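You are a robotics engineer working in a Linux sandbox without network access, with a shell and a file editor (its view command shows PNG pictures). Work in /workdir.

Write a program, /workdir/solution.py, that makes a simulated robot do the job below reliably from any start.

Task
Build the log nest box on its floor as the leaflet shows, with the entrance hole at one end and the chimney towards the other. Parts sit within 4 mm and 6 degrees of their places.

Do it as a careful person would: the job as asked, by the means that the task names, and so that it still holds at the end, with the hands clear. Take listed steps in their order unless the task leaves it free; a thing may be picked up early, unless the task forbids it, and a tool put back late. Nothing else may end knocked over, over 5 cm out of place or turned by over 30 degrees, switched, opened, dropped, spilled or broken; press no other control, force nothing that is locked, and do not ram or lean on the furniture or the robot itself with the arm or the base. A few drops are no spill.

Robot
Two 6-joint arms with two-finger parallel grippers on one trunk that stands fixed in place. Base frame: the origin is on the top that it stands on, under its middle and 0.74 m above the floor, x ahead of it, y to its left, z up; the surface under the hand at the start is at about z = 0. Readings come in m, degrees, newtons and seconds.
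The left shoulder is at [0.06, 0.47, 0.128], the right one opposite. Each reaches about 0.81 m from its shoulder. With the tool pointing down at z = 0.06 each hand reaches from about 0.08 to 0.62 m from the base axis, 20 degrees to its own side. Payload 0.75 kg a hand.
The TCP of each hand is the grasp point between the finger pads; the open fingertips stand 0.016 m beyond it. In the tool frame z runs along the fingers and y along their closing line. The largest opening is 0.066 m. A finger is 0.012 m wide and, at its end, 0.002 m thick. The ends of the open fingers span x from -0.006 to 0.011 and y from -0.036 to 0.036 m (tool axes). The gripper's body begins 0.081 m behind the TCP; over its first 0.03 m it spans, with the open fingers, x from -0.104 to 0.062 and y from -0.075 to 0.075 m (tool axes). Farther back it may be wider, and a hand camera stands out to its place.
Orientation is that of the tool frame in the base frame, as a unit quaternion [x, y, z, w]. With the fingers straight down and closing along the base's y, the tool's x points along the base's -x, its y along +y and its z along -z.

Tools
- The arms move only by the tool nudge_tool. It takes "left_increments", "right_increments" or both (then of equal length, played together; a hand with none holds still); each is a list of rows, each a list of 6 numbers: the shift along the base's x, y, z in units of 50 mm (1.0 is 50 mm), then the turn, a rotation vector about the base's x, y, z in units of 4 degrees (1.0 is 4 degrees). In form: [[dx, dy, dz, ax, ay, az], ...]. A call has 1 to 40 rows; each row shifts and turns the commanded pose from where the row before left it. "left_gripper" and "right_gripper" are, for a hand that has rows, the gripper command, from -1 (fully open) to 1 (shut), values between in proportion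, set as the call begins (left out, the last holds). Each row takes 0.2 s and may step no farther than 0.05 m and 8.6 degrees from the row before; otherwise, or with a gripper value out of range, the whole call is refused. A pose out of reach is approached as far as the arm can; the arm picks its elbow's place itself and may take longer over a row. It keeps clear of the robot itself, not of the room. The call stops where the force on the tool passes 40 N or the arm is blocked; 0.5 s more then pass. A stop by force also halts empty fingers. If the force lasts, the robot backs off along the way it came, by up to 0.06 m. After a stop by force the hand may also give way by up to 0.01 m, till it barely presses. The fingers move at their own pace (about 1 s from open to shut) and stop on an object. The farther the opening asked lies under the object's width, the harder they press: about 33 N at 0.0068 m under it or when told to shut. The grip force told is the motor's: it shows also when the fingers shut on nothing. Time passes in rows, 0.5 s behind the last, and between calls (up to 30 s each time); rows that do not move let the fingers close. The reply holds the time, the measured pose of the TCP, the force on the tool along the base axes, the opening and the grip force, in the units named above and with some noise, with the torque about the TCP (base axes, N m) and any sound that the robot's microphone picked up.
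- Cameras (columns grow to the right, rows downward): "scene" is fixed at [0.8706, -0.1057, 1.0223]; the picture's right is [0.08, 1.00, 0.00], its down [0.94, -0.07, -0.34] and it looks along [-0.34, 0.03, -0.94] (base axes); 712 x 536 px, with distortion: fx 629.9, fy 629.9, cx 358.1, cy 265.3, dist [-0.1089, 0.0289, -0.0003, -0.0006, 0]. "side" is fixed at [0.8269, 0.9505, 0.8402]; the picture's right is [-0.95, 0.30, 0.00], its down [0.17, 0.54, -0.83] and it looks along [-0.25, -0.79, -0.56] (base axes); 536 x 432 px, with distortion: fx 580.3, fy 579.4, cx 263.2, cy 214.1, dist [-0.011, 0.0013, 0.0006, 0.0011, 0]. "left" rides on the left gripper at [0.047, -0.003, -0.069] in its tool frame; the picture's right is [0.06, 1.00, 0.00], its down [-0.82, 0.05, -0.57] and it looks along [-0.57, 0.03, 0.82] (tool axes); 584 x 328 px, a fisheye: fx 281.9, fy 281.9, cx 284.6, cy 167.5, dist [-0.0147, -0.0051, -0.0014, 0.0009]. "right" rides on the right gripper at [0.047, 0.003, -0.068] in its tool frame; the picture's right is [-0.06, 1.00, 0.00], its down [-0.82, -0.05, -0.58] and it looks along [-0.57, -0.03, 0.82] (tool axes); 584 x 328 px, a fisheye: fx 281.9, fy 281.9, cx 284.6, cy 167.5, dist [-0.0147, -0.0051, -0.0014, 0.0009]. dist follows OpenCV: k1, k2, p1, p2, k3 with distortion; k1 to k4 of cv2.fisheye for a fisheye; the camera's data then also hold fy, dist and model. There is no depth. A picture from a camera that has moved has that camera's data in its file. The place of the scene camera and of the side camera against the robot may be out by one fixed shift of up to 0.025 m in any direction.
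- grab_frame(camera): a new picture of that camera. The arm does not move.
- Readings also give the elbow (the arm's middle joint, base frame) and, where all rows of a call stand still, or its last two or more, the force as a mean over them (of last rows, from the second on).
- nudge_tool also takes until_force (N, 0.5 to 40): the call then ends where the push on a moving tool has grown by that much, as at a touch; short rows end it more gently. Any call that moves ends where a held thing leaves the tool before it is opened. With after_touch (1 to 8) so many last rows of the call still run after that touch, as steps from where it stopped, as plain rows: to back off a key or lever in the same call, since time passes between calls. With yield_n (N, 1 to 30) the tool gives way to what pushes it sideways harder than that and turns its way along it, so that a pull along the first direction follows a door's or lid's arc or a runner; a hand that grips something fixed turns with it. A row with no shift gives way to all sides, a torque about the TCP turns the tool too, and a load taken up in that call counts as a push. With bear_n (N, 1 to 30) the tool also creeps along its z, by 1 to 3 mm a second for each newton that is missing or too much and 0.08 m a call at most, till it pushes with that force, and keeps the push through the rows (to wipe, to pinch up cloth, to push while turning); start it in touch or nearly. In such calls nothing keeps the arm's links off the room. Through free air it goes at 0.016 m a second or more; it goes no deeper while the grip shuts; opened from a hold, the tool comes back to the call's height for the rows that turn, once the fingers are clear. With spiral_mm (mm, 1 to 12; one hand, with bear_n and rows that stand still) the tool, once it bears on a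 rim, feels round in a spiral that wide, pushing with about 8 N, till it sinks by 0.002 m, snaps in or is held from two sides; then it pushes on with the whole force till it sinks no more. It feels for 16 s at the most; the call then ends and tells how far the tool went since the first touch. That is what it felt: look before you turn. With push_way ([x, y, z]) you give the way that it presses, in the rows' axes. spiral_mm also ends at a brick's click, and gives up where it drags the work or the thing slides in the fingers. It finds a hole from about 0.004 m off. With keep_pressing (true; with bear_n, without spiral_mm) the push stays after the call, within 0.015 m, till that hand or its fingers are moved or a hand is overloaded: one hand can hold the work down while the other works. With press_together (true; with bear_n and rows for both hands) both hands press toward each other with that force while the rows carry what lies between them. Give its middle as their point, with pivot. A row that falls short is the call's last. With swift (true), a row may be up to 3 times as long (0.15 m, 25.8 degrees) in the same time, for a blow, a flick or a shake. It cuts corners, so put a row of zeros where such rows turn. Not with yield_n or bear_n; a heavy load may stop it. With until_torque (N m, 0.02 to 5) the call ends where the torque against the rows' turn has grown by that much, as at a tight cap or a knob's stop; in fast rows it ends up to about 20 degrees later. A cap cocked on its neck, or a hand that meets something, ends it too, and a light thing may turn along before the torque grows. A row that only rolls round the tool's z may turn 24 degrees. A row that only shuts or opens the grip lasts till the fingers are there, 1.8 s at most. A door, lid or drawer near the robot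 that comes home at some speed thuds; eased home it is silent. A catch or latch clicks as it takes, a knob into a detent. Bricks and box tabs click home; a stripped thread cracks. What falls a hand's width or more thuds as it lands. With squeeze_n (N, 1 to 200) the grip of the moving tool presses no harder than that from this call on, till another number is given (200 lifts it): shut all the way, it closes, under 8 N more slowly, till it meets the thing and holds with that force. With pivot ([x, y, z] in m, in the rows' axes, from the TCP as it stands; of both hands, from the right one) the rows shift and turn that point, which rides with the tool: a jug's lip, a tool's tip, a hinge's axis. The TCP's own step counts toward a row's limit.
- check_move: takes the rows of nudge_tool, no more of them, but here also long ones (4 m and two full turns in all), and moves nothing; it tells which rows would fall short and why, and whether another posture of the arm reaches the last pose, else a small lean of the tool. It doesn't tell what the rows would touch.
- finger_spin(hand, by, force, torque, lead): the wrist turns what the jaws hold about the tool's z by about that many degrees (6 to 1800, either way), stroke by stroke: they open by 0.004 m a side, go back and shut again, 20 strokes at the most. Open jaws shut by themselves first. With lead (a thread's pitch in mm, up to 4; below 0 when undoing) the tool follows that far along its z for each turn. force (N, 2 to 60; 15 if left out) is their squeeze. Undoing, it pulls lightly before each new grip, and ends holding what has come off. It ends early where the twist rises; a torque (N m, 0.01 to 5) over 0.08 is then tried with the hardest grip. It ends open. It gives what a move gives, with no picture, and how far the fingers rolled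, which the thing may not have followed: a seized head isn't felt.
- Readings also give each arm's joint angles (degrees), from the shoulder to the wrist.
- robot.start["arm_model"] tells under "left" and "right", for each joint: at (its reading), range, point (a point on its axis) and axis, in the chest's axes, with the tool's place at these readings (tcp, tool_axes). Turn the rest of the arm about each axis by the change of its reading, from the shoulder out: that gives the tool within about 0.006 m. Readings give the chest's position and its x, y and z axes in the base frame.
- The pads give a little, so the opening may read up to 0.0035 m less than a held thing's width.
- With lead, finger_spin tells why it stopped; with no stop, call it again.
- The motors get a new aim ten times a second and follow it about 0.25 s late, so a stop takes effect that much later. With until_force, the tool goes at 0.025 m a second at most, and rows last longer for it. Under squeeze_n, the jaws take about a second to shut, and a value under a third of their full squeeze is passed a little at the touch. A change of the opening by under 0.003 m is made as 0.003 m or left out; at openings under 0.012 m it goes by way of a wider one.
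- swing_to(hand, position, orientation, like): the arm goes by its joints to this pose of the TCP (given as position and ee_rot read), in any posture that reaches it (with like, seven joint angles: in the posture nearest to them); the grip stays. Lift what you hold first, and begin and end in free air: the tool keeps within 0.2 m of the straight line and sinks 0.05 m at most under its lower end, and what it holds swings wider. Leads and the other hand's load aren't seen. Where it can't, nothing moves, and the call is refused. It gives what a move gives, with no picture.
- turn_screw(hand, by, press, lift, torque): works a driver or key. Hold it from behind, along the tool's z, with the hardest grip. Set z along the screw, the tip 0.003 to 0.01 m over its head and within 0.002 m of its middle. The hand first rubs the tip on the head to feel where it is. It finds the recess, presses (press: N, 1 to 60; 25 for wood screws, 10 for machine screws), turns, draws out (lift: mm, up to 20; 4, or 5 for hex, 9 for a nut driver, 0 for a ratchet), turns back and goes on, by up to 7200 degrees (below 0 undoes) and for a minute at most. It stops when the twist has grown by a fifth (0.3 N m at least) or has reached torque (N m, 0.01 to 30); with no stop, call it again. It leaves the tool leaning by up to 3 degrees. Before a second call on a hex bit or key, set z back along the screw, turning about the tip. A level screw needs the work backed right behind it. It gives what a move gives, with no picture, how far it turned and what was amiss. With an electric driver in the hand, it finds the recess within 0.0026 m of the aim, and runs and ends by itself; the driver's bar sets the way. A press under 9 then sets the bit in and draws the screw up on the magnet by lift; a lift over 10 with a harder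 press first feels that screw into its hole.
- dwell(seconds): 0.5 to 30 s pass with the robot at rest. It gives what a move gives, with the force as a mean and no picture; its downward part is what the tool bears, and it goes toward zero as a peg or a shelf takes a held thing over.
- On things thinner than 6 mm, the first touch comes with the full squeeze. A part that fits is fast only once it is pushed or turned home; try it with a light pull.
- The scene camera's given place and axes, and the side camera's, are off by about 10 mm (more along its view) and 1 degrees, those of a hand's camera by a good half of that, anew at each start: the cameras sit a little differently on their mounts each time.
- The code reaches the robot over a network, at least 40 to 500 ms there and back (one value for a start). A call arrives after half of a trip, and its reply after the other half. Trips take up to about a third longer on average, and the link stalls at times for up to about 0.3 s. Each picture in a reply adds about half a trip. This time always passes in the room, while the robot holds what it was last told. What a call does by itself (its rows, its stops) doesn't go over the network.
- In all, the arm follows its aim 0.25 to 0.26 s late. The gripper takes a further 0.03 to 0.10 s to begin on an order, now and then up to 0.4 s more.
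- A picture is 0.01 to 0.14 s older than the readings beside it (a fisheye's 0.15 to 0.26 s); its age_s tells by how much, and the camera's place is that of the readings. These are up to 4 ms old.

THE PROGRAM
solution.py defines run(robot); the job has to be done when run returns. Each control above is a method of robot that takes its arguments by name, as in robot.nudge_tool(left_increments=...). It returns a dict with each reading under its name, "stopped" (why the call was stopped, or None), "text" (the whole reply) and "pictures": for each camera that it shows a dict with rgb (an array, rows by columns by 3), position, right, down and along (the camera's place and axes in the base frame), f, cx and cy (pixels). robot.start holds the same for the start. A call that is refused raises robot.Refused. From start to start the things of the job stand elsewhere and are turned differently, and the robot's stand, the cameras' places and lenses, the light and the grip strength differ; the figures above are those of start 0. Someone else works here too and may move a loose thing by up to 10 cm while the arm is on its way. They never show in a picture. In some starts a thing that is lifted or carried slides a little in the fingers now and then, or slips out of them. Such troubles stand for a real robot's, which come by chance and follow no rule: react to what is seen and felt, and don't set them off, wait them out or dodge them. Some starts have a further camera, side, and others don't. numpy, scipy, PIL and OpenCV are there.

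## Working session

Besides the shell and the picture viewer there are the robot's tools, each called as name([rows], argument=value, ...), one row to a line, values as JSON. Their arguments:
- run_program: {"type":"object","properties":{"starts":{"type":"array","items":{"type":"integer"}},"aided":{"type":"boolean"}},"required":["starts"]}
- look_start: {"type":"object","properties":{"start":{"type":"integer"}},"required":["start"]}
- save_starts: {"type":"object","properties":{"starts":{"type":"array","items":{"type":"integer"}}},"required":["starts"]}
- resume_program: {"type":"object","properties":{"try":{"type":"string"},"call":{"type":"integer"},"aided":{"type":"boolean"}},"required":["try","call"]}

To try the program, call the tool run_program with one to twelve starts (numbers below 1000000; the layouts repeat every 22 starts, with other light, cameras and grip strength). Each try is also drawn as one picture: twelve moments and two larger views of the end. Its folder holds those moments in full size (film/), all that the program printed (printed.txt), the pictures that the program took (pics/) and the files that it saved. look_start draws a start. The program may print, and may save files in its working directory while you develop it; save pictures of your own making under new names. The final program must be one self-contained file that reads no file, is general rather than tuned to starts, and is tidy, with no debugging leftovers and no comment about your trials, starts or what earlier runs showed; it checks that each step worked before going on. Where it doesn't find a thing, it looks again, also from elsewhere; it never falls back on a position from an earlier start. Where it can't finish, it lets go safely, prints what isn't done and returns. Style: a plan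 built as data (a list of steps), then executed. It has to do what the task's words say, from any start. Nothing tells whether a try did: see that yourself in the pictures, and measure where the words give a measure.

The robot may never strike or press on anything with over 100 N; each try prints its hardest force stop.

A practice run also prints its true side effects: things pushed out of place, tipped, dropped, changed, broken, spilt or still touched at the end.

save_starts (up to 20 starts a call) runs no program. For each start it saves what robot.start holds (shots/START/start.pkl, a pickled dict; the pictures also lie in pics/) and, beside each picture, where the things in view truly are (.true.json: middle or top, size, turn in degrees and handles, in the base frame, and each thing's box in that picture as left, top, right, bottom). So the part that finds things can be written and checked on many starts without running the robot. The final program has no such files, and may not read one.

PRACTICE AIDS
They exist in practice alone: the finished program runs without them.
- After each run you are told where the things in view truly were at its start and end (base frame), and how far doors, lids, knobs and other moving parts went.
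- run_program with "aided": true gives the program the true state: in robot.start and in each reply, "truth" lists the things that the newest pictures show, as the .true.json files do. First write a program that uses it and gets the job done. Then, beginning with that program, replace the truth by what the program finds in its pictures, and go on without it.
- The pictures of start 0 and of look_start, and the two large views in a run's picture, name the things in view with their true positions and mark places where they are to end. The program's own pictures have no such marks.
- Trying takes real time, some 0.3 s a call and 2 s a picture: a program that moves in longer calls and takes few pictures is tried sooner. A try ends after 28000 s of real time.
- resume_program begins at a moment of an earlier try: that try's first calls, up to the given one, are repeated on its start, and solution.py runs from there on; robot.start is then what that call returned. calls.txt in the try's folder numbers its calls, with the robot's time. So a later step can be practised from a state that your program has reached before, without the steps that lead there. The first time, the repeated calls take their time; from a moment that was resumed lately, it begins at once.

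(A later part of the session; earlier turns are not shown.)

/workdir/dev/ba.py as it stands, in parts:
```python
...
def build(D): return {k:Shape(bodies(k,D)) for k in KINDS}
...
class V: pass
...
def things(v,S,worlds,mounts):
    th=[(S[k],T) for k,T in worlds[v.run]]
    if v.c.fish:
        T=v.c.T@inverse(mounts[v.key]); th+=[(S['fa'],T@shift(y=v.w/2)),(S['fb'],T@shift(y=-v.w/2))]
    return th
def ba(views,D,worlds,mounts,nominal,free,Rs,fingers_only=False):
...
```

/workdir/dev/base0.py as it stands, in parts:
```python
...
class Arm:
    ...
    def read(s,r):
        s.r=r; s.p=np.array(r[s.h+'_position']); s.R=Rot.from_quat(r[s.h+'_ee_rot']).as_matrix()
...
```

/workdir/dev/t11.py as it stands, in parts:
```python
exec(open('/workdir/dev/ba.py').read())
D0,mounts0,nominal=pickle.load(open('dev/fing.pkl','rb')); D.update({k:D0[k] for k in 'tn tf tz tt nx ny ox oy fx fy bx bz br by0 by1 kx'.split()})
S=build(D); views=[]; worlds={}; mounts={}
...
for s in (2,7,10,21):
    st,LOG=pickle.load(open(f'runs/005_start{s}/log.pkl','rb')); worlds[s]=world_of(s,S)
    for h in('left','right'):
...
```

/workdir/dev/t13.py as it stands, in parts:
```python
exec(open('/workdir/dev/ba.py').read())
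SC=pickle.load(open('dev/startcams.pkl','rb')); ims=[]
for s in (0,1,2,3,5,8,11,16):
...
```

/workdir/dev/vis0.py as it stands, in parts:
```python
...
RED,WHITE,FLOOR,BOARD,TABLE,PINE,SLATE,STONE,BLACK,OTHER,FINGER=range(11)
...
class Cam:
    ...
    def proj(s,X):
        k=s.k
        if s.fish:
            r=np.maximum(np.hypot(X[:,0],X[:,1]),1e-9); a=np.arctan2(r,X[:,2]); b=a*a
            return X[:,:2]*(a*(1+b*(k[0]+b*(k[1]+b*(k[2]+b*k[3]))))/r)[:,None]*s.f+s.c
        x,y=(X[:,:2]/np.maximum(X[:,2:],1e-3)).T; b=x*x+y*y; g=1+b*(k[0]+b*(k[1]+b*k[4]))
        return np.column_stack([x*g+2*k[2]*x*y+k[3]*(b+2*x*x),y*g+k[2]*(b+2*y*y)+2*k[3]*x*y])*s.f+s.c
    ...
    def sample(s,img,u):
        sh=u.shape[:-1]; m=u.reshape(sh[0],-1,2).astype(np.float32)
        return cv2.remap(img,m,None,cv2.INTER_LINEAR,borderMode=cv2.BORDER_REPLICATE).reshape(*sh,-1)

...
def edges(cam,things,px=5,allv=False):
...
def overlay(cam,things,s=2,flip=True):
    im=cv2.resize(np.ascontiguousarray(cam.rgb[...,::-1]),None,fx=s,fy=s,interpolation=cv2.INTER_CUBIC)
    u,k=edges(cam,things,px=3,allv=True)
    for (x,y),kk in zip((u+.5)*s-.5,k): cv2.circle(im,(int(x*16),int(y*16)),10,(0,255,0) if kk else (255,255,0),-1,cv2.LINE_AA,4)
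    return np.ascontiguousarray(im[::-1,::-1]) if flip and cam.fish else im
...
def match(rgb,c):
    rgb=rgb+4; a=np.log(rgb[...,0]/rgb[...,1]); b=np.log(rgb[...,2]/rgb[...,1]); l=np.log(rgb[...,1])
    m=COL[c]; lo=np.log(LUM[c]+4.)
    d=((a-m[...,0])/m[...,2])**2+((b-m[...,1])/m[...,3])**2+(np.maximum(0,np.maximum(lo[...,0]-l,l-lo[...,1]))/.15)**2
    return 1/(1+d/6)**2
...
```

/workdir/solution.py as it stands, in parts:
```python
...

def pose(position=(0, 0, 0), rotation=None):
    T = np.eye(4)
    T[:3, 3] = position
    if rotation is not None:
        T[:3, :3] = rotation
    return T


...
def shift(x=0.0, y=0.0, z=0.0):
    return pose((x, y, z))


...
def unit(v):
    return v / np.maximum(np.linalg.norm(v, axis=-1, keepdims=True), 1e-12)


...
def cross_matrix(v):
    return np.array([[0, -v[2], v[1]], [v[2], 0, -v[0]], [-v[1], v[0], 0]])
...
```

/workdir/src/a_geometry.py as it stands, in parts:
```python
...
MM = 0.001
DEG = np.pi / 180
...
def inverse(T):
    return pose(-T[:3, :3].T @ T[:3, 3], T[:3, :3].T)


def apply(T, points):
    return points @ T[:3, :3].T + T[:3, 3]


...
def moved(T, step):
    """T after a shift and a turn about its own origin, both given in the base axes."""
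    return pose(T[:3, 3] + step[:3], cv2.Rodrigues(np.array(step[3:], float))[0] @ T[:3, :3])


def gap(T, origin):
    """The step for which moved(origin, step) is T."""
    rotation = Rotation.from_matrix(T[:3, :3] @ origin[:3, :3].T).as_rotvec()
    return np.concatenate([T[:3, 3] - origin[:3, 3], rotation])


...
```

View /workdir/v/a.png

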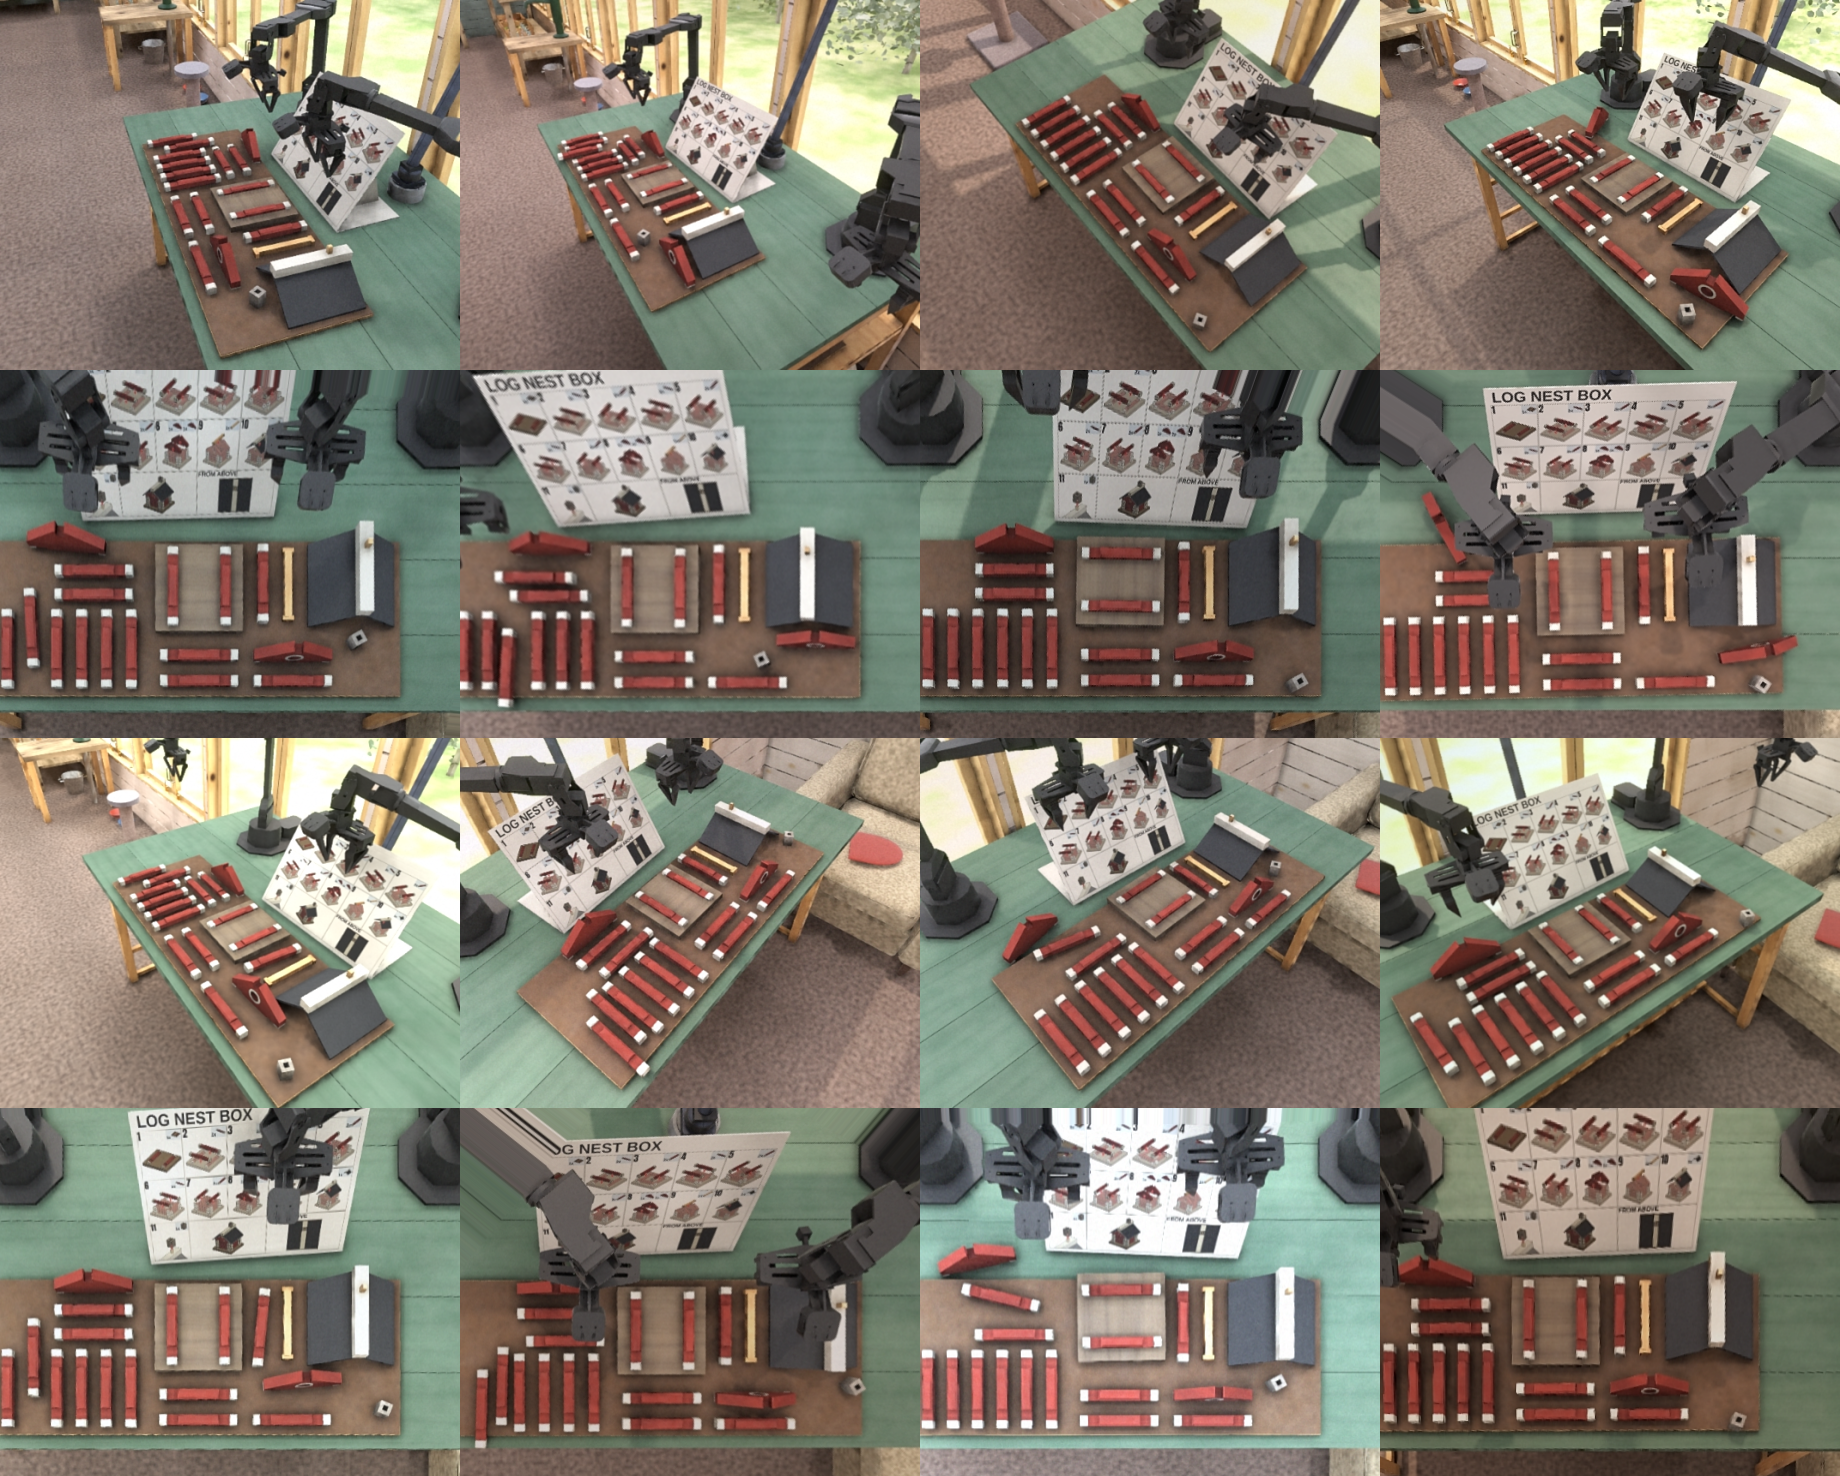

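```bash
cd /workdir; cat > dev/t14.py <<'E'
exec(open('/workdir/dev/ba.py').read())
SC=pickle.load(open('dev/startcams.pkl','rb'))
for s,a,b in((3,(104,18),(355,11)),):
    o=SC[s,'scene'][:3,3]; A,B=[np.array([-.05+.0022*v,-.506+.0022*u,0]) for u,v in(a,b)]; k=.43/np.linalg.norm(A-B); print(o+(A-o)*k,o+(B-o)*k,-.05+.0022*(514-370))
D0,mounts0,nominal=pickle.load(open('dev/fing.pkl','rb')); D.update({k:D0[k] for k in 'tn tf tz tt nx ny ox oy fx fy bx bz br by0 by1 kx'.split()})
S=build(D); views=[]; worlds={}; mounts={}
def add(run,h,p,w):
    v=V(); v.run=run; v.key=(run,h); v.c=Cam(p); v.w=w; views.append(v); mounts.setdefault(v.key,nominal[h].copy()); return v
for s in (2,7,10,13,21,22):
    st,LOG=pickle.load(open(f'runs/005_start{s}/log.pkl','rb')); worlds[s]=[]
    for h in('left','right'):
        for e in [e for e in LOG if h in e.get('pics',{})][:10]: add(s,h,e['pics'][h],e['r'][h+'_width'])
print(sorted({round(v.w,3) for v in views}))
g=np.arange(-16,16.1,1.5)*MM; G=np.array(list(itertools.product(g,g,g)))
for key in mounts:
    sc=0
    for v in [v for v in views if v.key==key]:
        E=edges(v.c,things(v,S,worlds,mounts),px=12); m=(E['a']==FINGER)^(E['b']==FINGER); sg=np.where(E['a']==FINGER,1,-1)[m]
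        X=apply(mounts[key]@inverse(v.c.T),E['P'][m]); f=cv2.GaussianBlur(match(v.c.img,FINGER).astype(np.float32),(0,0),1.5)
        u=v.c.proj(apply(inverse(mounts[key]),(X[None]-G[:,None]).reshape(-1,3))).reshape(len(G),-1,2); n=E['n'][m]*sg[:,None]*3
        sc=sc+(v.c.sample(f,u-n)-v.c.sample(f,u+n))[...,0].mean(1)
    mounts[key]=moved(mounts[key],np.r_[G[sc.argmax()],0,0,0]); print(key,G[sc.argmax()]*1e3,sc.max().round(1))
free='tn tf tz tt nx ny ox oy fx fy bx bz br by0 by1 kx'.split()
ba(views,D,worlds,mounts,nominal,free,(6,4,3,3,2,2),True)
for k,M in mounts.items(): print(k,gap(M,nominal[k[1]])*([1e3]*3+[1/DEG]*3))
S=build(D); pickle.dump((D,mounts,nominal),open('dev/fing2.pkl','wb'))
cv2.imwrite('v/a.png',np.vstack([np.hstack([overlay(views[k].c,things(views[k],S,worlds,mounts),1.4) for k in r]) for r in((0,11),(52,113))]))
E
python dev/t14.py
```

```text
[ 0.11 -0.25  0.24] [0.09 0.18 0.24] 0.26680000000000004
[0.022, 0.023, 0.042, 0.043, 0.066]
(2, 'left') [ 2.  -5.5 -7. ] 4.2
(2, 'right') [ 0.5  3.5 -2.5] 4.5
(7, 'left') [-4.   2.  -2.5] 3.5
(7, 'right') [ 5.   2.  -2.5] 4.1
(10, 'left') [ 3.5  0.5 -2.5] 4.3
(10, 'right') [-1.   8.  -2.5] 4.9
(13, 'left') [-5.5 -1.  -2.5] 2.9
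(13, 'right') [-7.  -4.   9.5] 4.3
(21, 'left') [ 2. -4. -7.] 3.7
(21, 'right') [ 0.5  0.5 -4. ] 2.8
(22, 'left') [-2.5 11.  -2.5] 3.1
(22, 'right') [ -1.   2. -13.] 2.8
6 26938 1.319
4 26696 0.398
3 26453 0.264
3 26711 0.235
2 26442 0.224
2 26521 0.222
{'tn': 10.9, 'tf': 0.3, 'tz': 17.9, 'tt': -0.1, 'nx': 21.0, 'ny': 6.0, 'ox': 23.4, 'oy': 32.7, 'fx': -24.3, 'fy': 6.8, 'bx': 17.6, 'bz': -48.9, 'br': 11.9, 'by0': 14.0, 'by1': 27.0, 'kx': 20.7}
(2, 'left') [ 4.22 -6.5  -5.41 -1.16 -0.31 -0.25]
(2, 'right') [ 2.08  3.38 -0.51 -0.2  -0.45  0.38]
(7, 'left') [-1.8   1.4  -1.53 -0.46 -0.1  -0.11]
(7, 'right') [ 6.46  2.55 -1.25  0.49 -0.27  0.14]
(10, 'left') [ 4.39 -0.88 -0.1  -0.44  0.05 -0.25]
(10, 'right') [ 1.61  6.8  -2.92 -0.87 -0.21 -0.15]
(13, 'left') [-3.41 -0.54 -2.48 -0.11  0.32  0.12]
(13, 'right') [-4.91 -3.66  9.63 -0.17  0.06 -0.05]
(21, 'left') [ 3.74 -3.53 -6.24  0.24  0.02 -0.04]
(21, 'right') [ 1.92  0.83 -4.23 -0.47  0.29  0.49]
(22, 'left') [-0.9  10.34 -1.2  -0.84 -0.19  0.07]
(22, 'right') [  1.82   0.65 -12.08  -0.76  -0.61   0.15]
```

View /workdir/v/a.png

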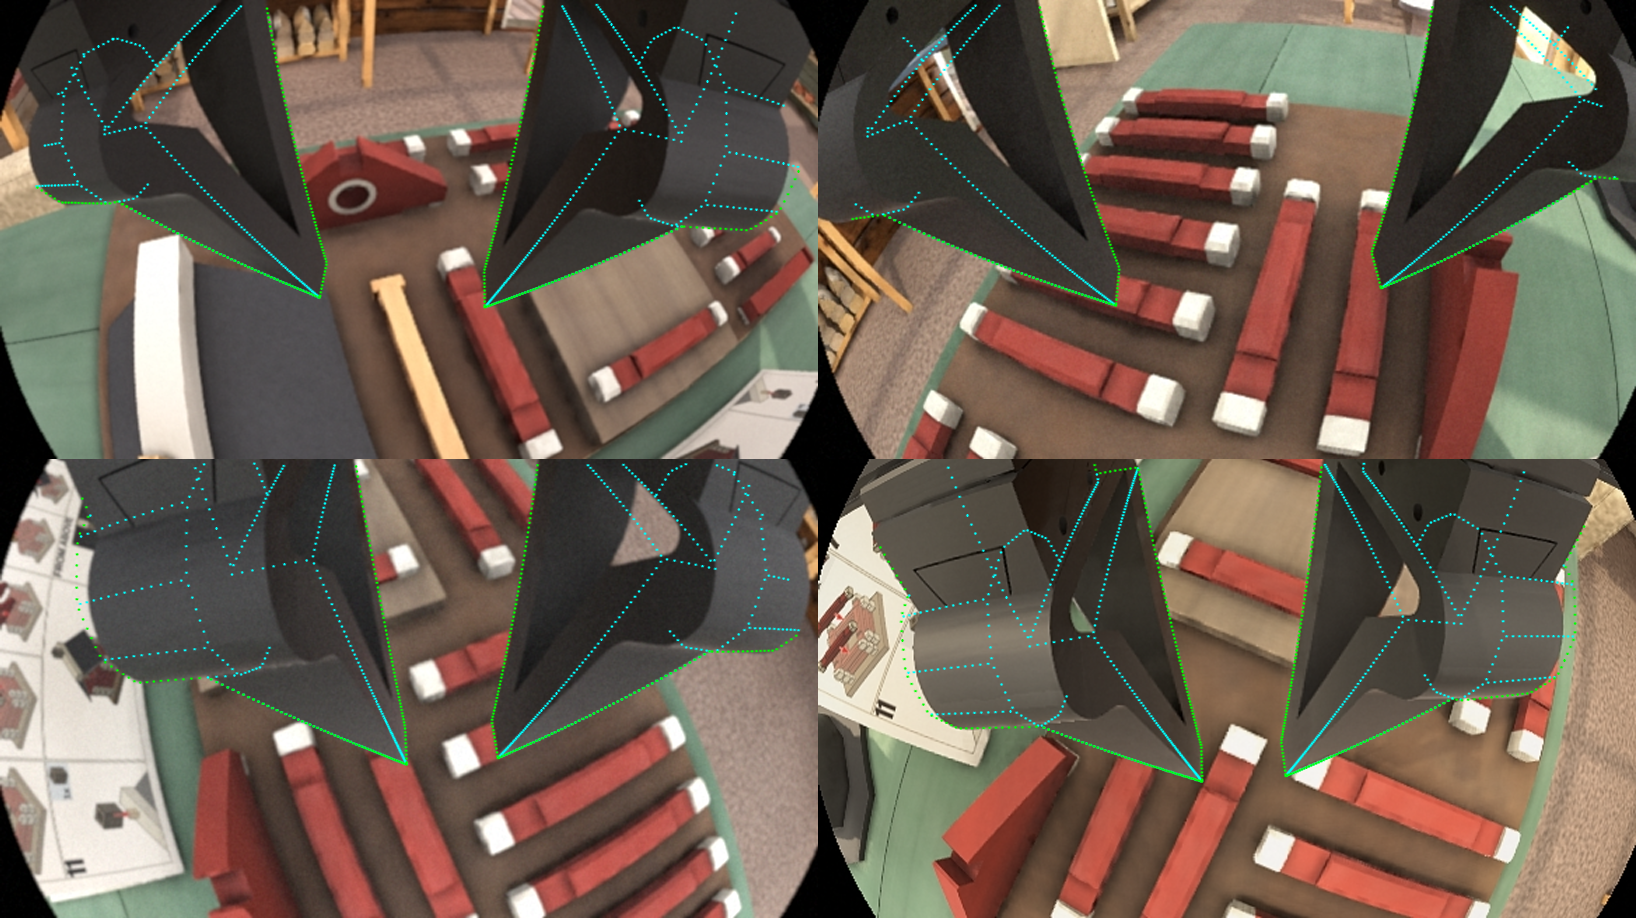

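```bash
cd /workdir; df -h . | tail -1; du -sh runs; ls runs/007_start0/pics | head -12; python - <<'E'
import pickle
L=pickle.load(open('runs/004_start0/log.pkl','rb')); r=L[3][1]; print(r['taken'], r['text'][:300]); p=list(r['pictures'].values())[0]; print({k:v for k,v in p.items() if k!='rgb'})
E
cat > src/b_shapes.py <<'E'


# ---------------------------------------------------------------- what the things look like (mm)

RED, WHITE, PLANK, BOARD, PINE, SLATE, STONE, BLACK, FINGER, ANY, HIDDEN = range(11)

# For each colour: log(R/G) and log(B/G), their spreads, and the range of G.
TINTS = np.array([
    (0.78, -0.10, 0.17, 0.10, 15, 130), (0.03, -0.05, 0.06, 0.07, 115, 400),
    (0.15, -0.17, 0.05, 0.07, 75, 210), (0.24, -0.19, 0.06, 0.07, 35, 125),
    (0.20, -0.38, 0.11, 0.14, 85, 400), (-0.01, 0.04, 0.06, 0.08, 25, 125),
    (0.03, -0.05, 0.06, 0.07, 55, 230), (0.05, -0.05, 0.15, 0.15, 0, 65),
    (0.03, -0.03, 0.10, 0.10, 12, 100), (0, 0, 9, 9, 0, 400), (0, 0, 9, 9, 0, 400)])
BOARD_RGB = np.array([104.0, 81.0, 66.3])


def block(x0, x1, y0, y1, z0, z1):
    return np.array(list(itertools.product((x0, x1), (y0, y1), (z0, z1))), float)


def prism(outline, axis, *stations):
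    """An outline, drawn in the two other axes, repeated at the stations along one axis."""
    return np.array([np.insert(np.array(corner, float), axis, at) for corner in outline for at in stations])


def octagon(half_width, half_height, chamfer):
    corners = (half_width, half_height - chamfer), (half_width - chamfer, half_height)
    return [(a * i, b * j) for a, b in corners for i in (-1, 1) for j in (-1, 1)]


def circle(u, v, radius):
    return [(u + radius * np.cos(a), v + radius * np.sin(a)) for a in np.arange(16) * np.pi / 8]


def mirrored(pieces, axis):
    return [(colour, corners * np.where(np.arange(3) == axis, -1, 1)) for colour, corners in pieces]


def paired(pieces, axis):
    return pieces + mirrored(pieces, axis)


class Shape:
    """A rigid body of coloured convex pieces, with points along its edges and over its skin."""

    def __init__(self, pieces):
        planes, samples, skin = [], [], []
        for _, corners in pieces:
            hull = ConvexHull(corners * MM)
            faces = hull.equations
            planes.append(faces[np.unique(np.round(faces * (1, 1, 1, 100), 4) + 0.0, axis=0, return_index=True)[1]])
            for face, (triangle, neighbours) in enumerate(zip(hull.points[hull.simplices], hull.neighbors)):
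                skin.append(self.cover(*triangle))
                for k, other in enumerate(neighbours):
                    if other > face and faces[face, :3] @ faces[other, :3] < 0.999:
                        samples.append(self.trace(*np.delete(triangle, k, 0), faces[face, :3], faces[other, :3]))
        most = max(map(len, planes))
        self.planes = np.array([np.vstack([p] + [p[:1]] * (most - len(p))) for p in planes])
        self.colours = np.array([colour for colour, _ in pieces])
        self.points, self.tangents, self.front, self.back, rest = np.hsplit(np.vstack(samples), 5)
        self.count, self.inset = rest[:, 0].astype(int), rest[:, 1]
        skin = np.vstack(skin)
        self.skin = skin[np.unique(np.round(skin / (4 * MM)), axis=0, return_index=True)[1]]
        self.low, self.high = skin.min(0), skin.max(0)
        self.corners = block(*np.column_stack([self.low, self.high]).ravel())

    @staticmethod
    def trace(a, b, front, back):
        length = np.linalg.norm(b - a)
        count = np.arange(max(1, int(length / MM)))
        share = (count + 0.5) / len(count)
        same = np.tile(np.concatenate([unit(b - a), front, back]), (len(count), 1))
        return np.column_stack([a + share[:, None] * (b - a), same, count + 1, np.minimum(share, 1 - share) * length, share])

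    @staticmethod
    def cover(a, b, c):
        steps = np.linspace(0, 1, 2 + int(max(np.linalg.norm(b - a), np.linalg.norm(c - a)) / (5 * MM)))
        u, v = (w.ravel() for w in np.meshgrid(steps, steps))
        return (a + u[:, None] * (b - a) + v[:, None] * (c - a))[u + v < 1.001]

    def cast(self, origin, rays):
        """The rays that come near the body, how far each goes to hit it, and the colour there."""
        with np.errstate(divide="ignore", invalid="ignore"):
            a, b = (self.low - origin) / rays, (self.high - origin) / rays
            near = np.flatnonzero(np.maximum(np.minimum(a, b).max(1), 0) <= np.maximum(a, b).min(1))
            slope = (rays[near] @ self.planes[..., :3].reshape(-1, 3).T).reshape(len(near), *self.planes.shape[:2])
            way = -(self.planes[..., :3] @ origin + self.planes[..., 3]) / slope
        enter, leave = np.where(slope <= 0, way, -np.inf).max(2), np.where(slope > 0, way, np.inf).min(2)
        enter = np.where((enter < leave) & (enter > 0), enter, np.inf)
        return near, enter.min(1), self.colours[enter.argmin(1)]


def make_shapes():
    section, end = octagon(10.8, 10.7, 2.9), octagon(10.1, 10.0, 2.5)
    log = [(RED, np.vstack([prism(section, 0, -43, 43), prism(end, 0, -44, 44)]))] + paired([
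        (RED, block(43, 68, -10.8, 10.8, -6.3, 6.3)),
        (WHITE, np.vstack([prism(section, 0, 68, 82.3), prism(end, 0, 83)]))], 0)
    sills = paired([(colour, corners + (0, 56, 18)) for colour, corners in log], 1)
    gable = [(RED, block(-44, 44, -10.8, 10.8, 0, 5.5)), (RED, block(-9.2, 9.2, -10.8, 10.8, 5.5, 59.5))] + paired([
        (RED, prism([(9.2, 5.5), (83, 5.5), (83, 23.7), (9.2, 76.6)], 1, -10.8, 10.8)),
        (WHITE, block(68, 83, -10.8, 10.8, 0, 5.5))], 0)
    ring = [(WHITE, prism(circle(0, 33.4, 19.7), 1, -11.2, 11.2)), (ANY, prism(circle(0, 33.4, 13.5), 1, -11.3, 11.3))]
    finger = [(FINGER, np.array([(8.2, 0, 16), (-2.4, 0, 16), (18.3, 6, -52), (20.7, 32.7, -52), (-27, 6.8, -52), (-27, 24, -52)])),
              (HIDDEN, prism(circle(15, -51, 12.5), 1, 10, 28)), (HIDDEN, block(-24, 19, 8, 28, -80, -50))]
    return {kind: Shape(pieces) for kind, pieces in {
        "board": [(BOARD, block(-169, 169, -439, 439, 0, 12))],
        "leaflet": [(WHITE, prism([(0, 0), (-167, 240), (-169, 238), (-3, 0)], 1, -215, 215)),
                    (HIDDEN, prism([(-6, 0), (-165, 228), (-190, 0)], 1, -205, 205))],
        "floor": [(PLANK, block(-93.4, 93.4, -93.4, 93.4, 0, 17.6))] + sills,
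        "log": log,
        "plain gable": gable,
        "entrance gable": gable + ring,
        "ridge pole": [(PINE, block(-69, 69, -7.6, 7.6, -7.6, 7.6))] + paired([(PINE, block(69, 77.3, -11.3, 11.3, -7.6, 7.6))], 0),
        "roof": [(WHITE, block(-90, 90, -14, 14, 69.8, 93.3)), (PINE, block(35.1, 45.3, -5.1, 5.1, 93.3, 112.1))] + paired([
            (SLATE, prism([(0, 66.8), (90.4, 0), (94.5, 5.5), (4.1, 72.3)], 0, -89.8, 89.8))], 1),
        "chimney": [(STONE, block(-12.7, 12.7, -12.7, 12.7, -18.3, 18.3)), (BLACK, block(-5.2, 5.2, -5.2, 5.2, -18.4, 18.4))],
        "finger": finger,
        "other finger": mirrored(finger, 1),
        "palm": [(HIDDEN, corners) for corners in (
            block(-26, 26, -77, 77, -105, -71), block(42, 64, -12, 12, -92, -72),
            block(-106, -58, -23, 23, -140, -92), prism(circle(0, 0, 36), 2, -235, -105))],
    }.items()}


SHAPES = make_shapes()


@dataclass(eq=False)
class Thing:
    kind: str
    T: np.ndarray

    @property
    def shape(self):
        return SHAPES[self.kind]

    @property
    def middle(self):
        return apply(self.T, (self.shape.low + self.shape.high) / 2)


def gripper(T, width):
    return [Thing("finger", T @ shift(y=width / 2)), Thing("other finger", T @ shift(y=-width / 2)), Thing("palm", T)]


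def cast(things, origin, rays):
    """Depth, colour and number of the thing that each ray meets first. The table has the number -1."""
    with np.errstate(divide="ignore"):
        depth = np.where(rays[:, 2] < 0, -origin[2] / rays[:, 2], np.inf)
    colour, owner = np.full(len(rays), ANY), np.full(len(rays), -1)
    for number, thing in enumerate(things):
        R = thing.T[:3, :3]
        near, way, tint = thing.shape.cast((origin - thing.T[:3, 3]) @ R, rays @ R)
        first = way < depth[near]
        depth[near[first]], colour[near[first]], owner[near[first]] = way[first], tint[first], number
    return depth, colour, owner
E
cat > src/c_views.py <<'E'


# ---------------------------------------------------------------- pictures, and fitting poses to them

def likeness(rgb, colour):
    """From 0 to 1: how well pixels suit a colour."""
    red, green, blue = np.moveaxis(np.log(rgb + 4), -1, 0)
    a, b, spread_a, spread_b, dark, light = np.moveaxis(TINTS[colour], -1, 0)
    beyond = np.maximum(0, np.maximum(np.log(dark + 4) - green, green - np.log(light + 4)))
    misfit = ((red - green - a) / spread_a) ** 2 + ((blue - green - b) / spread_b) ** 2 + (beyond / 0.15) ** 2
    return (1 / (1 + misfit / 6) ** 2).astype(np.float32)


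def sample(image, pixels):
    where = pixels.reshape(pixels.shape[0], -1, 2).astype(np.float32)
    values = cv2.remap(image, where, None, cv2.INTER_LINEAR, borderMode=cv2.BORDER_REPLICATE)
    return values.reshape(pixels.shape[:-1] + image.shape[2:])


def camera_pose(picture):
    axes = np.column_stack([picture["right"], picture["down"], picture["along"]])
    return pose(picture["position"], Rotation.from_matrix(axes).as_matrix())


class Outline:
    """Points where a picture should show a border between two colours."""

    def __init__(self, **columns):
        self.__dict__.update(columns)

    def keep(self, chosen):
        return Outline(**{name: column[chosen] for name, column in self.__dict__.items()})


class View:
    """A picture with its lens, the camera's pose in the room, and the robot's parts that are in the way."""

    def __init__(self, picture, balance=1.0):
        self.image = (picture["rgb"] * balance).astype(np.float32)
        self.size = np.array(self.image.shape[1::-1])
        self.focal = np.array([picture["f"], picture.get("fy", picture["f"])])
        self.centre = np.array([picture["cx"], picture["cy"]])
        self.fisheye = picture.get("model") == "fisheye"
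        self.lens = np.array(picture.get("dist", np.zeros(5)), float)
        self.T = camera_pose(picture)
        self.riding, self.screens = [], []

    def project(self, local):
        x, y, z = np.moveaxis(local, -1, 0)
        k = self.lens
        if self.fisheye:
            radius = np.maximum(np.hypot(x, y), 1e-9)
            angle = np.arctan2(radius, z)
            scale = angle * np.polyval([*k[3::-1], 1], angle ** 2) / radius
            return np.stack([x * scale, y * scale], -1) * self.focal + self.centre
        x, y = x / np.maximum(z, MM), y / np.maximum(z, MM)
        r2 = np.minimum(x * x + y * y, 1.0)
        scale = 1 + r2 * (k[0] + r2 * (k[1] + r2 * k[4]))
        flat = [x * scale + 2 * k[2] * x * y + k[3] * (r2 + 2 * x * x), y * scale + k[2] * (r2 + 2 * y * y) + 2 * k[3] * x * y]
        return np.stack(flat, -1) * self.focal + self.centre

    def pixels(self, points):
        return self.project(apply(inverse(self.T), points))

    def holds(self, pixels):
        inside = ((pixels > 3) & (pixels < self.size - 4)).all(-1)
        return inside & (np.linalg.norm(pixels - self.centre, axis=-1) < 275) if self.fisheye else inside

    def rays(self, pixels):
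        matrix = np.array([[self.focal[0], 0, self.centre[0]], [0, self.focal[1], self.centre[1]], [0, 0, 1]])
        undistort = cv2.fisheye.undistortPoints if self.fisheye else cv2.undistortPoints
        flat = undistort(np.array(pixels, float).reshape(-1, 1, 2), matrix, self.lens).reshape(-1, 2)
        return unit(np.column_stack([flat, np.ones(len(flat))])) @ self.T[:3, :3].T

    def cast(self, things, rays):
        in_the_way = self.screens + [Thing(thing.kind, self.T @ thing.T) for thing in self.riding]
        return cast(things + in_the_way, self.T[:3, 3], rays)

    def render(self, things, low, high, stride):
        """A grid of pixels, and the colour and the number of the thing that each should show."""
        pixels = np.stack(np.meshgrid(*map(np.arange, low, high, (stride, stride))), -1)
        _, colour, owner = self.cast(things, self.rays(pixels))
        return pixels, np.where(self.holds(pixels), colour.reshape(pixels.shape[:2]), HIDDEN), owner.reshape(pixels.shape[:2])

    def outline(self, things, spacing=5, blind=(FINGER, HIDDEN)):
        eye, pixel = self.T[:3, 3], 1 / self.focal[0]
        parts = []
        for number, thing in enumerate(things):
            shape = thing.shape
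            towards = apply(inverse(thing.T), eye) - shape.points
            size = np.linalg.norm(towards, axis=1) * pixel
            stride = np.maximum(1, np.round(spacing * size / MM)).astype(int)
            k = np.flatnonzero(((shape.count + stride // 2) % stride == 0) & (shape.inset > 1.2 * size))
            k = k[((towards[k] * shape.front[k]).sum(1) > 0) | ((towards[k] * shape.back[k]).sum(1) > 0)]
            parts.append((apply(thing.T, shape.points[k]), shape.tangents[k] @ thing.T[:3, :3].T, np.full(len(k), number)))
        point, tangent, owner = map(np.concatenate, zip(*parts))
        ray = unit(point - eye)
        line = Outline(point=point, tangent=tangent, owner=owner, ray=ray, depth=np.linalg.norm(point - eye, axis=1),
                       pixel=self.pixels(point), side=unit(np.cross(ray, tangent)) * pixel)
        line = line.keep(self.holds(line.pixel) & (ray @ self.T[:3, 2] > 0.3))

        def beside(step):
            found = self.cast(things, np.vstack([line.ray - step * line.side, line.ray + step * line.side]))
            return [column.reshape(2, -1) for column in found]

        depth, (line.before, line.after), owner = beside(0.02)
        in_shadow = (owner[0] != owner[1]) & (depth.max(0) < line.depth + 1.2 * MM)
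        line = line.keep((depth.min(0) > line.depth - 0.7 * MM) & (line.before != line.after) & ~in_shadow
                         & ~np.isin(line.before, blind) & ~np.isin(line.after, blind))
        _, (before, after), _ = beside(2.5)
        line = line.keep((before == line.before) & (after == line.after))
        along = unit(self.pixels(line.point + 1e-5 * line.tangent) - line.pixel)
        normal = along[:, ::-1] * (-1, 1)
        stretch = ((self.pixels(line.point + 0.01 * line.side * line.depth[:, None]) - line.pixel) * normal).sum(1) / 0.01
        line.normal = normal * np.sign(stretch)[:, None]
        line.pull = line.side * (np.abs(stretch) / line.depth / pixel ** 2)[:, None]
        return line

    def measure(self, line, reach):
        """How many pixels beside each point its border truly lies, and how far to trust that."""
        if not len(line.pixel):
            return np.zeros(0), np.zeros(0)
        steps = np.arange(-reach - 3, reach + 4)
        across = line.pixel[:, None] + steps[:, None] * line.normal[:, None]
        along = line.normal[:, None, ::-1] * (1, -1)
        profile = sum(sample(self.image, across + k * along) for k in (-1, 0, 1)) / 3
        before, after = (profile[:, :-6] + profile[:, 1:-5]) / 2, (profile[:, 5:-1] + profile[:, 6:]) / 2
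        suits = 1.0
        for rgb, own, other in (before, line.before[:, None], line.after[:, None]), (after, line.after[:, None], line.before[:, None]):
            suits = suits * np.where(own == ANY, 1 - 0.9 * likeness(rgb, other), likeness(rgb, own))
        change = unit(after - before)
        slope = profile[:, 2:] - profile[:, :-2]
        early, here, late = ((slope[:, k:k + 2 * reach + 1] * change).sum(2) for k in (1, 2, 3))
        score = np.sqrt(suits) * np.minimum(here / 40, 1) * ((here >= early) & (here > late) & (suits > 0.02))
        score = score * np.exp(-0.5 * (steps[3:-3] / (reach + 1)) ** 2)
        row, best = np.arange(len(score)), score.argmax(1)
        window = (profile[row[:, None], best[:, None] + np.arange(7)] * change[row, best][:, None]).sum(2)
        rise = np.maximum(np.diff(window, axis=1), 0) ** 2
        offset = best - reach + rise @ (np.arange(6) - 2.5) / (rise.sum(1) + 1e-6)
        return offset, np.minimum(1, 2.5 * score[row, best]) * (score[row, best] > 0.06)


@dataclass
class Tie:
    """What is known beforehand: the item's pose is near offset, taken from the base's pose if there is a base."""
    item: object
    offset: np.ndarray
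    mm: object
    degrees: object
    base: object = None
    axes: np.ndarray = field(default_factory=lambda: np.eye(3))

    def rows(self, columns):
        J = np.zeros((6, 6 * len(columns)))
        J[:, columns[self.item]] = np.eye(6)
        expected = self.offset
        if self.base is not None:
            expected = self.base.T @ self.offset
            J[:, columns[self.base]] = -np.eye(6)
            J[:3, columns[self.base]][:, 3:] = cross_matrix(expected[:3, 3] - self.base.T[:3, 3])
        spread = np.concatenate([np.ones(3) * self.mm * MM, np.ones(3) * self.degrees * DEG])
        scale = np.kron(np.eye(2), self.axes.T) / spread[:, None]
        return scale @ J, scale @ gap(expected, self.item.T)


def edge_rows(view, things, line, columns):
    """How the outline moves in the picture when the camera or a thing moves."""
    J = np.zeros((len(line.pixel), 6 * len(columns)))
    for item, own, sign in [(view, slice(None), -1)] + [(thing, line.owner == n, 1) for n, thing in enumerate(things)]:
        if item in columns:
            J[own, columns[item]] = sign * np.hstack([line.pull[own], np.cross(line.point[own] - item.T[:3, 3], line.pull[own])])
    return J


def columns_of(ties):
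    return {item: slice(6 * n, 6 * n + 6) for n, item in enumerate(dict.fromkeys(tie.item for tie in ties))}


def fit(views, things, ties, reaches, blind=(FINGER, HIDDEN)):
    """Moves the tied cameras and things until their outlines lie on the borders in the pictures.

    Tells for each view and thing how many outline points were expected and how many were found.
    """
    columns = columns_of(ties)
    for reach in reaches:
        lines = [view.outline(things, 5 if reach < 6 else 8, blind) for view in views]
        offset, trust = map(np.concatenate, zip(*(view.measure(line, reach) for view, line in zip(views, lines))))
        J = np.vstack([edge_rows(view, things, line, columns) for view, line in zip(views, lines)])
        prior, wanted = map(np.concatenate, zip(*(tie.rows(columns) for tie in ties)))
        step = np.zeros(J.shape[1])
        for tolerance in reach, reach / 2, max(reach / 4, 0.5), max(reach / 4, 0.5):
            weighted = J.T * (trust / (1 + ((offset - J @ step) / tolerance) ** 2))
            step = np.linalg.solve(weighted @ J + prior.T @ prior, weighted @ offset + prior.T @ wanted)
        for item, column in columns.items():
            item.T = moved(item.T, step[column])
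    found = (trust > 0) & (np.abs(offset - J @ step) < 1.2)
    owner = np.concatenate([line.owner for line in lines])
    source = np.repeat(np.arange(len(views)), [len(line.owner) for line in lines])
    return {item: (int(own.sum()), int(found[own].sum()))
            for group, numbers in ((things, owner), (views, source)) for n, item in enumerate(group) for own in [numbers == n]}


def aim_roughly(view, things, degrees):
    """Turns the camera to where the red things' outlines lie best on what is red in the picture."""
    line = view.outline(things, 9)
    line = line.keep((line.before == RED) | (line.after == RED))
    if len(line.pixel) < 10:
        return
    line = line.keep(slice(None, None, 1 + len(line.pixel) // 200))
    red = cv2.GaussianBlur(likeness(view.image, RED), (0, 0), 2)
    inward = 3 * line.normal * np.where(line.before == RED, -1, 1)[:, None]
    sweep = np.arange(-degrees * DEG, degrees * DEG, 3 / view.focal[0])
    rolls = np.linspace(-0.7, 0.7, 7) * degrees * DEG
    turns = Rotation.from_rotvec(list(itertools.product(sweep, sweep, rolls))).as_matrix()
    inside, outside = (sample(red, view.project(view.rays(line.pixel + k * inward) @ view.T[:3, :3] @ turns)) for k in (1, -1))
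    view.T = view.T @ pose(rotation=turns[(inside - outside).mean(1).argmax()])
E
```

```text
/dev/vda        252G  2.0G   80G   3% /
323M	runs
000_left.json
000_left.png
000_right.json
000_right.png
000_scene.json
000_scene.png
000_side.json
000_side.png
006_left.json
006_left.png
010_left.json
010_left.png
 taken
{'position': array([ 0.5649, -0.5881,  0.1448]), 'right': array([-0.997 ,  0.0595,  0.0486]), 'down': array([0.0764, 0.6925, 0.7174]), 'along': array([ 0.009,  0.719, -0.695]), 'f': 281.9, 'cx': 284.6, 'cy': 167.5, 'fy': 281.9, 'dist': array([-0.0147, -0.0051, -0.0014,  0.0009]), 'model': 'fisheye', 'age_s': 0.219}
```

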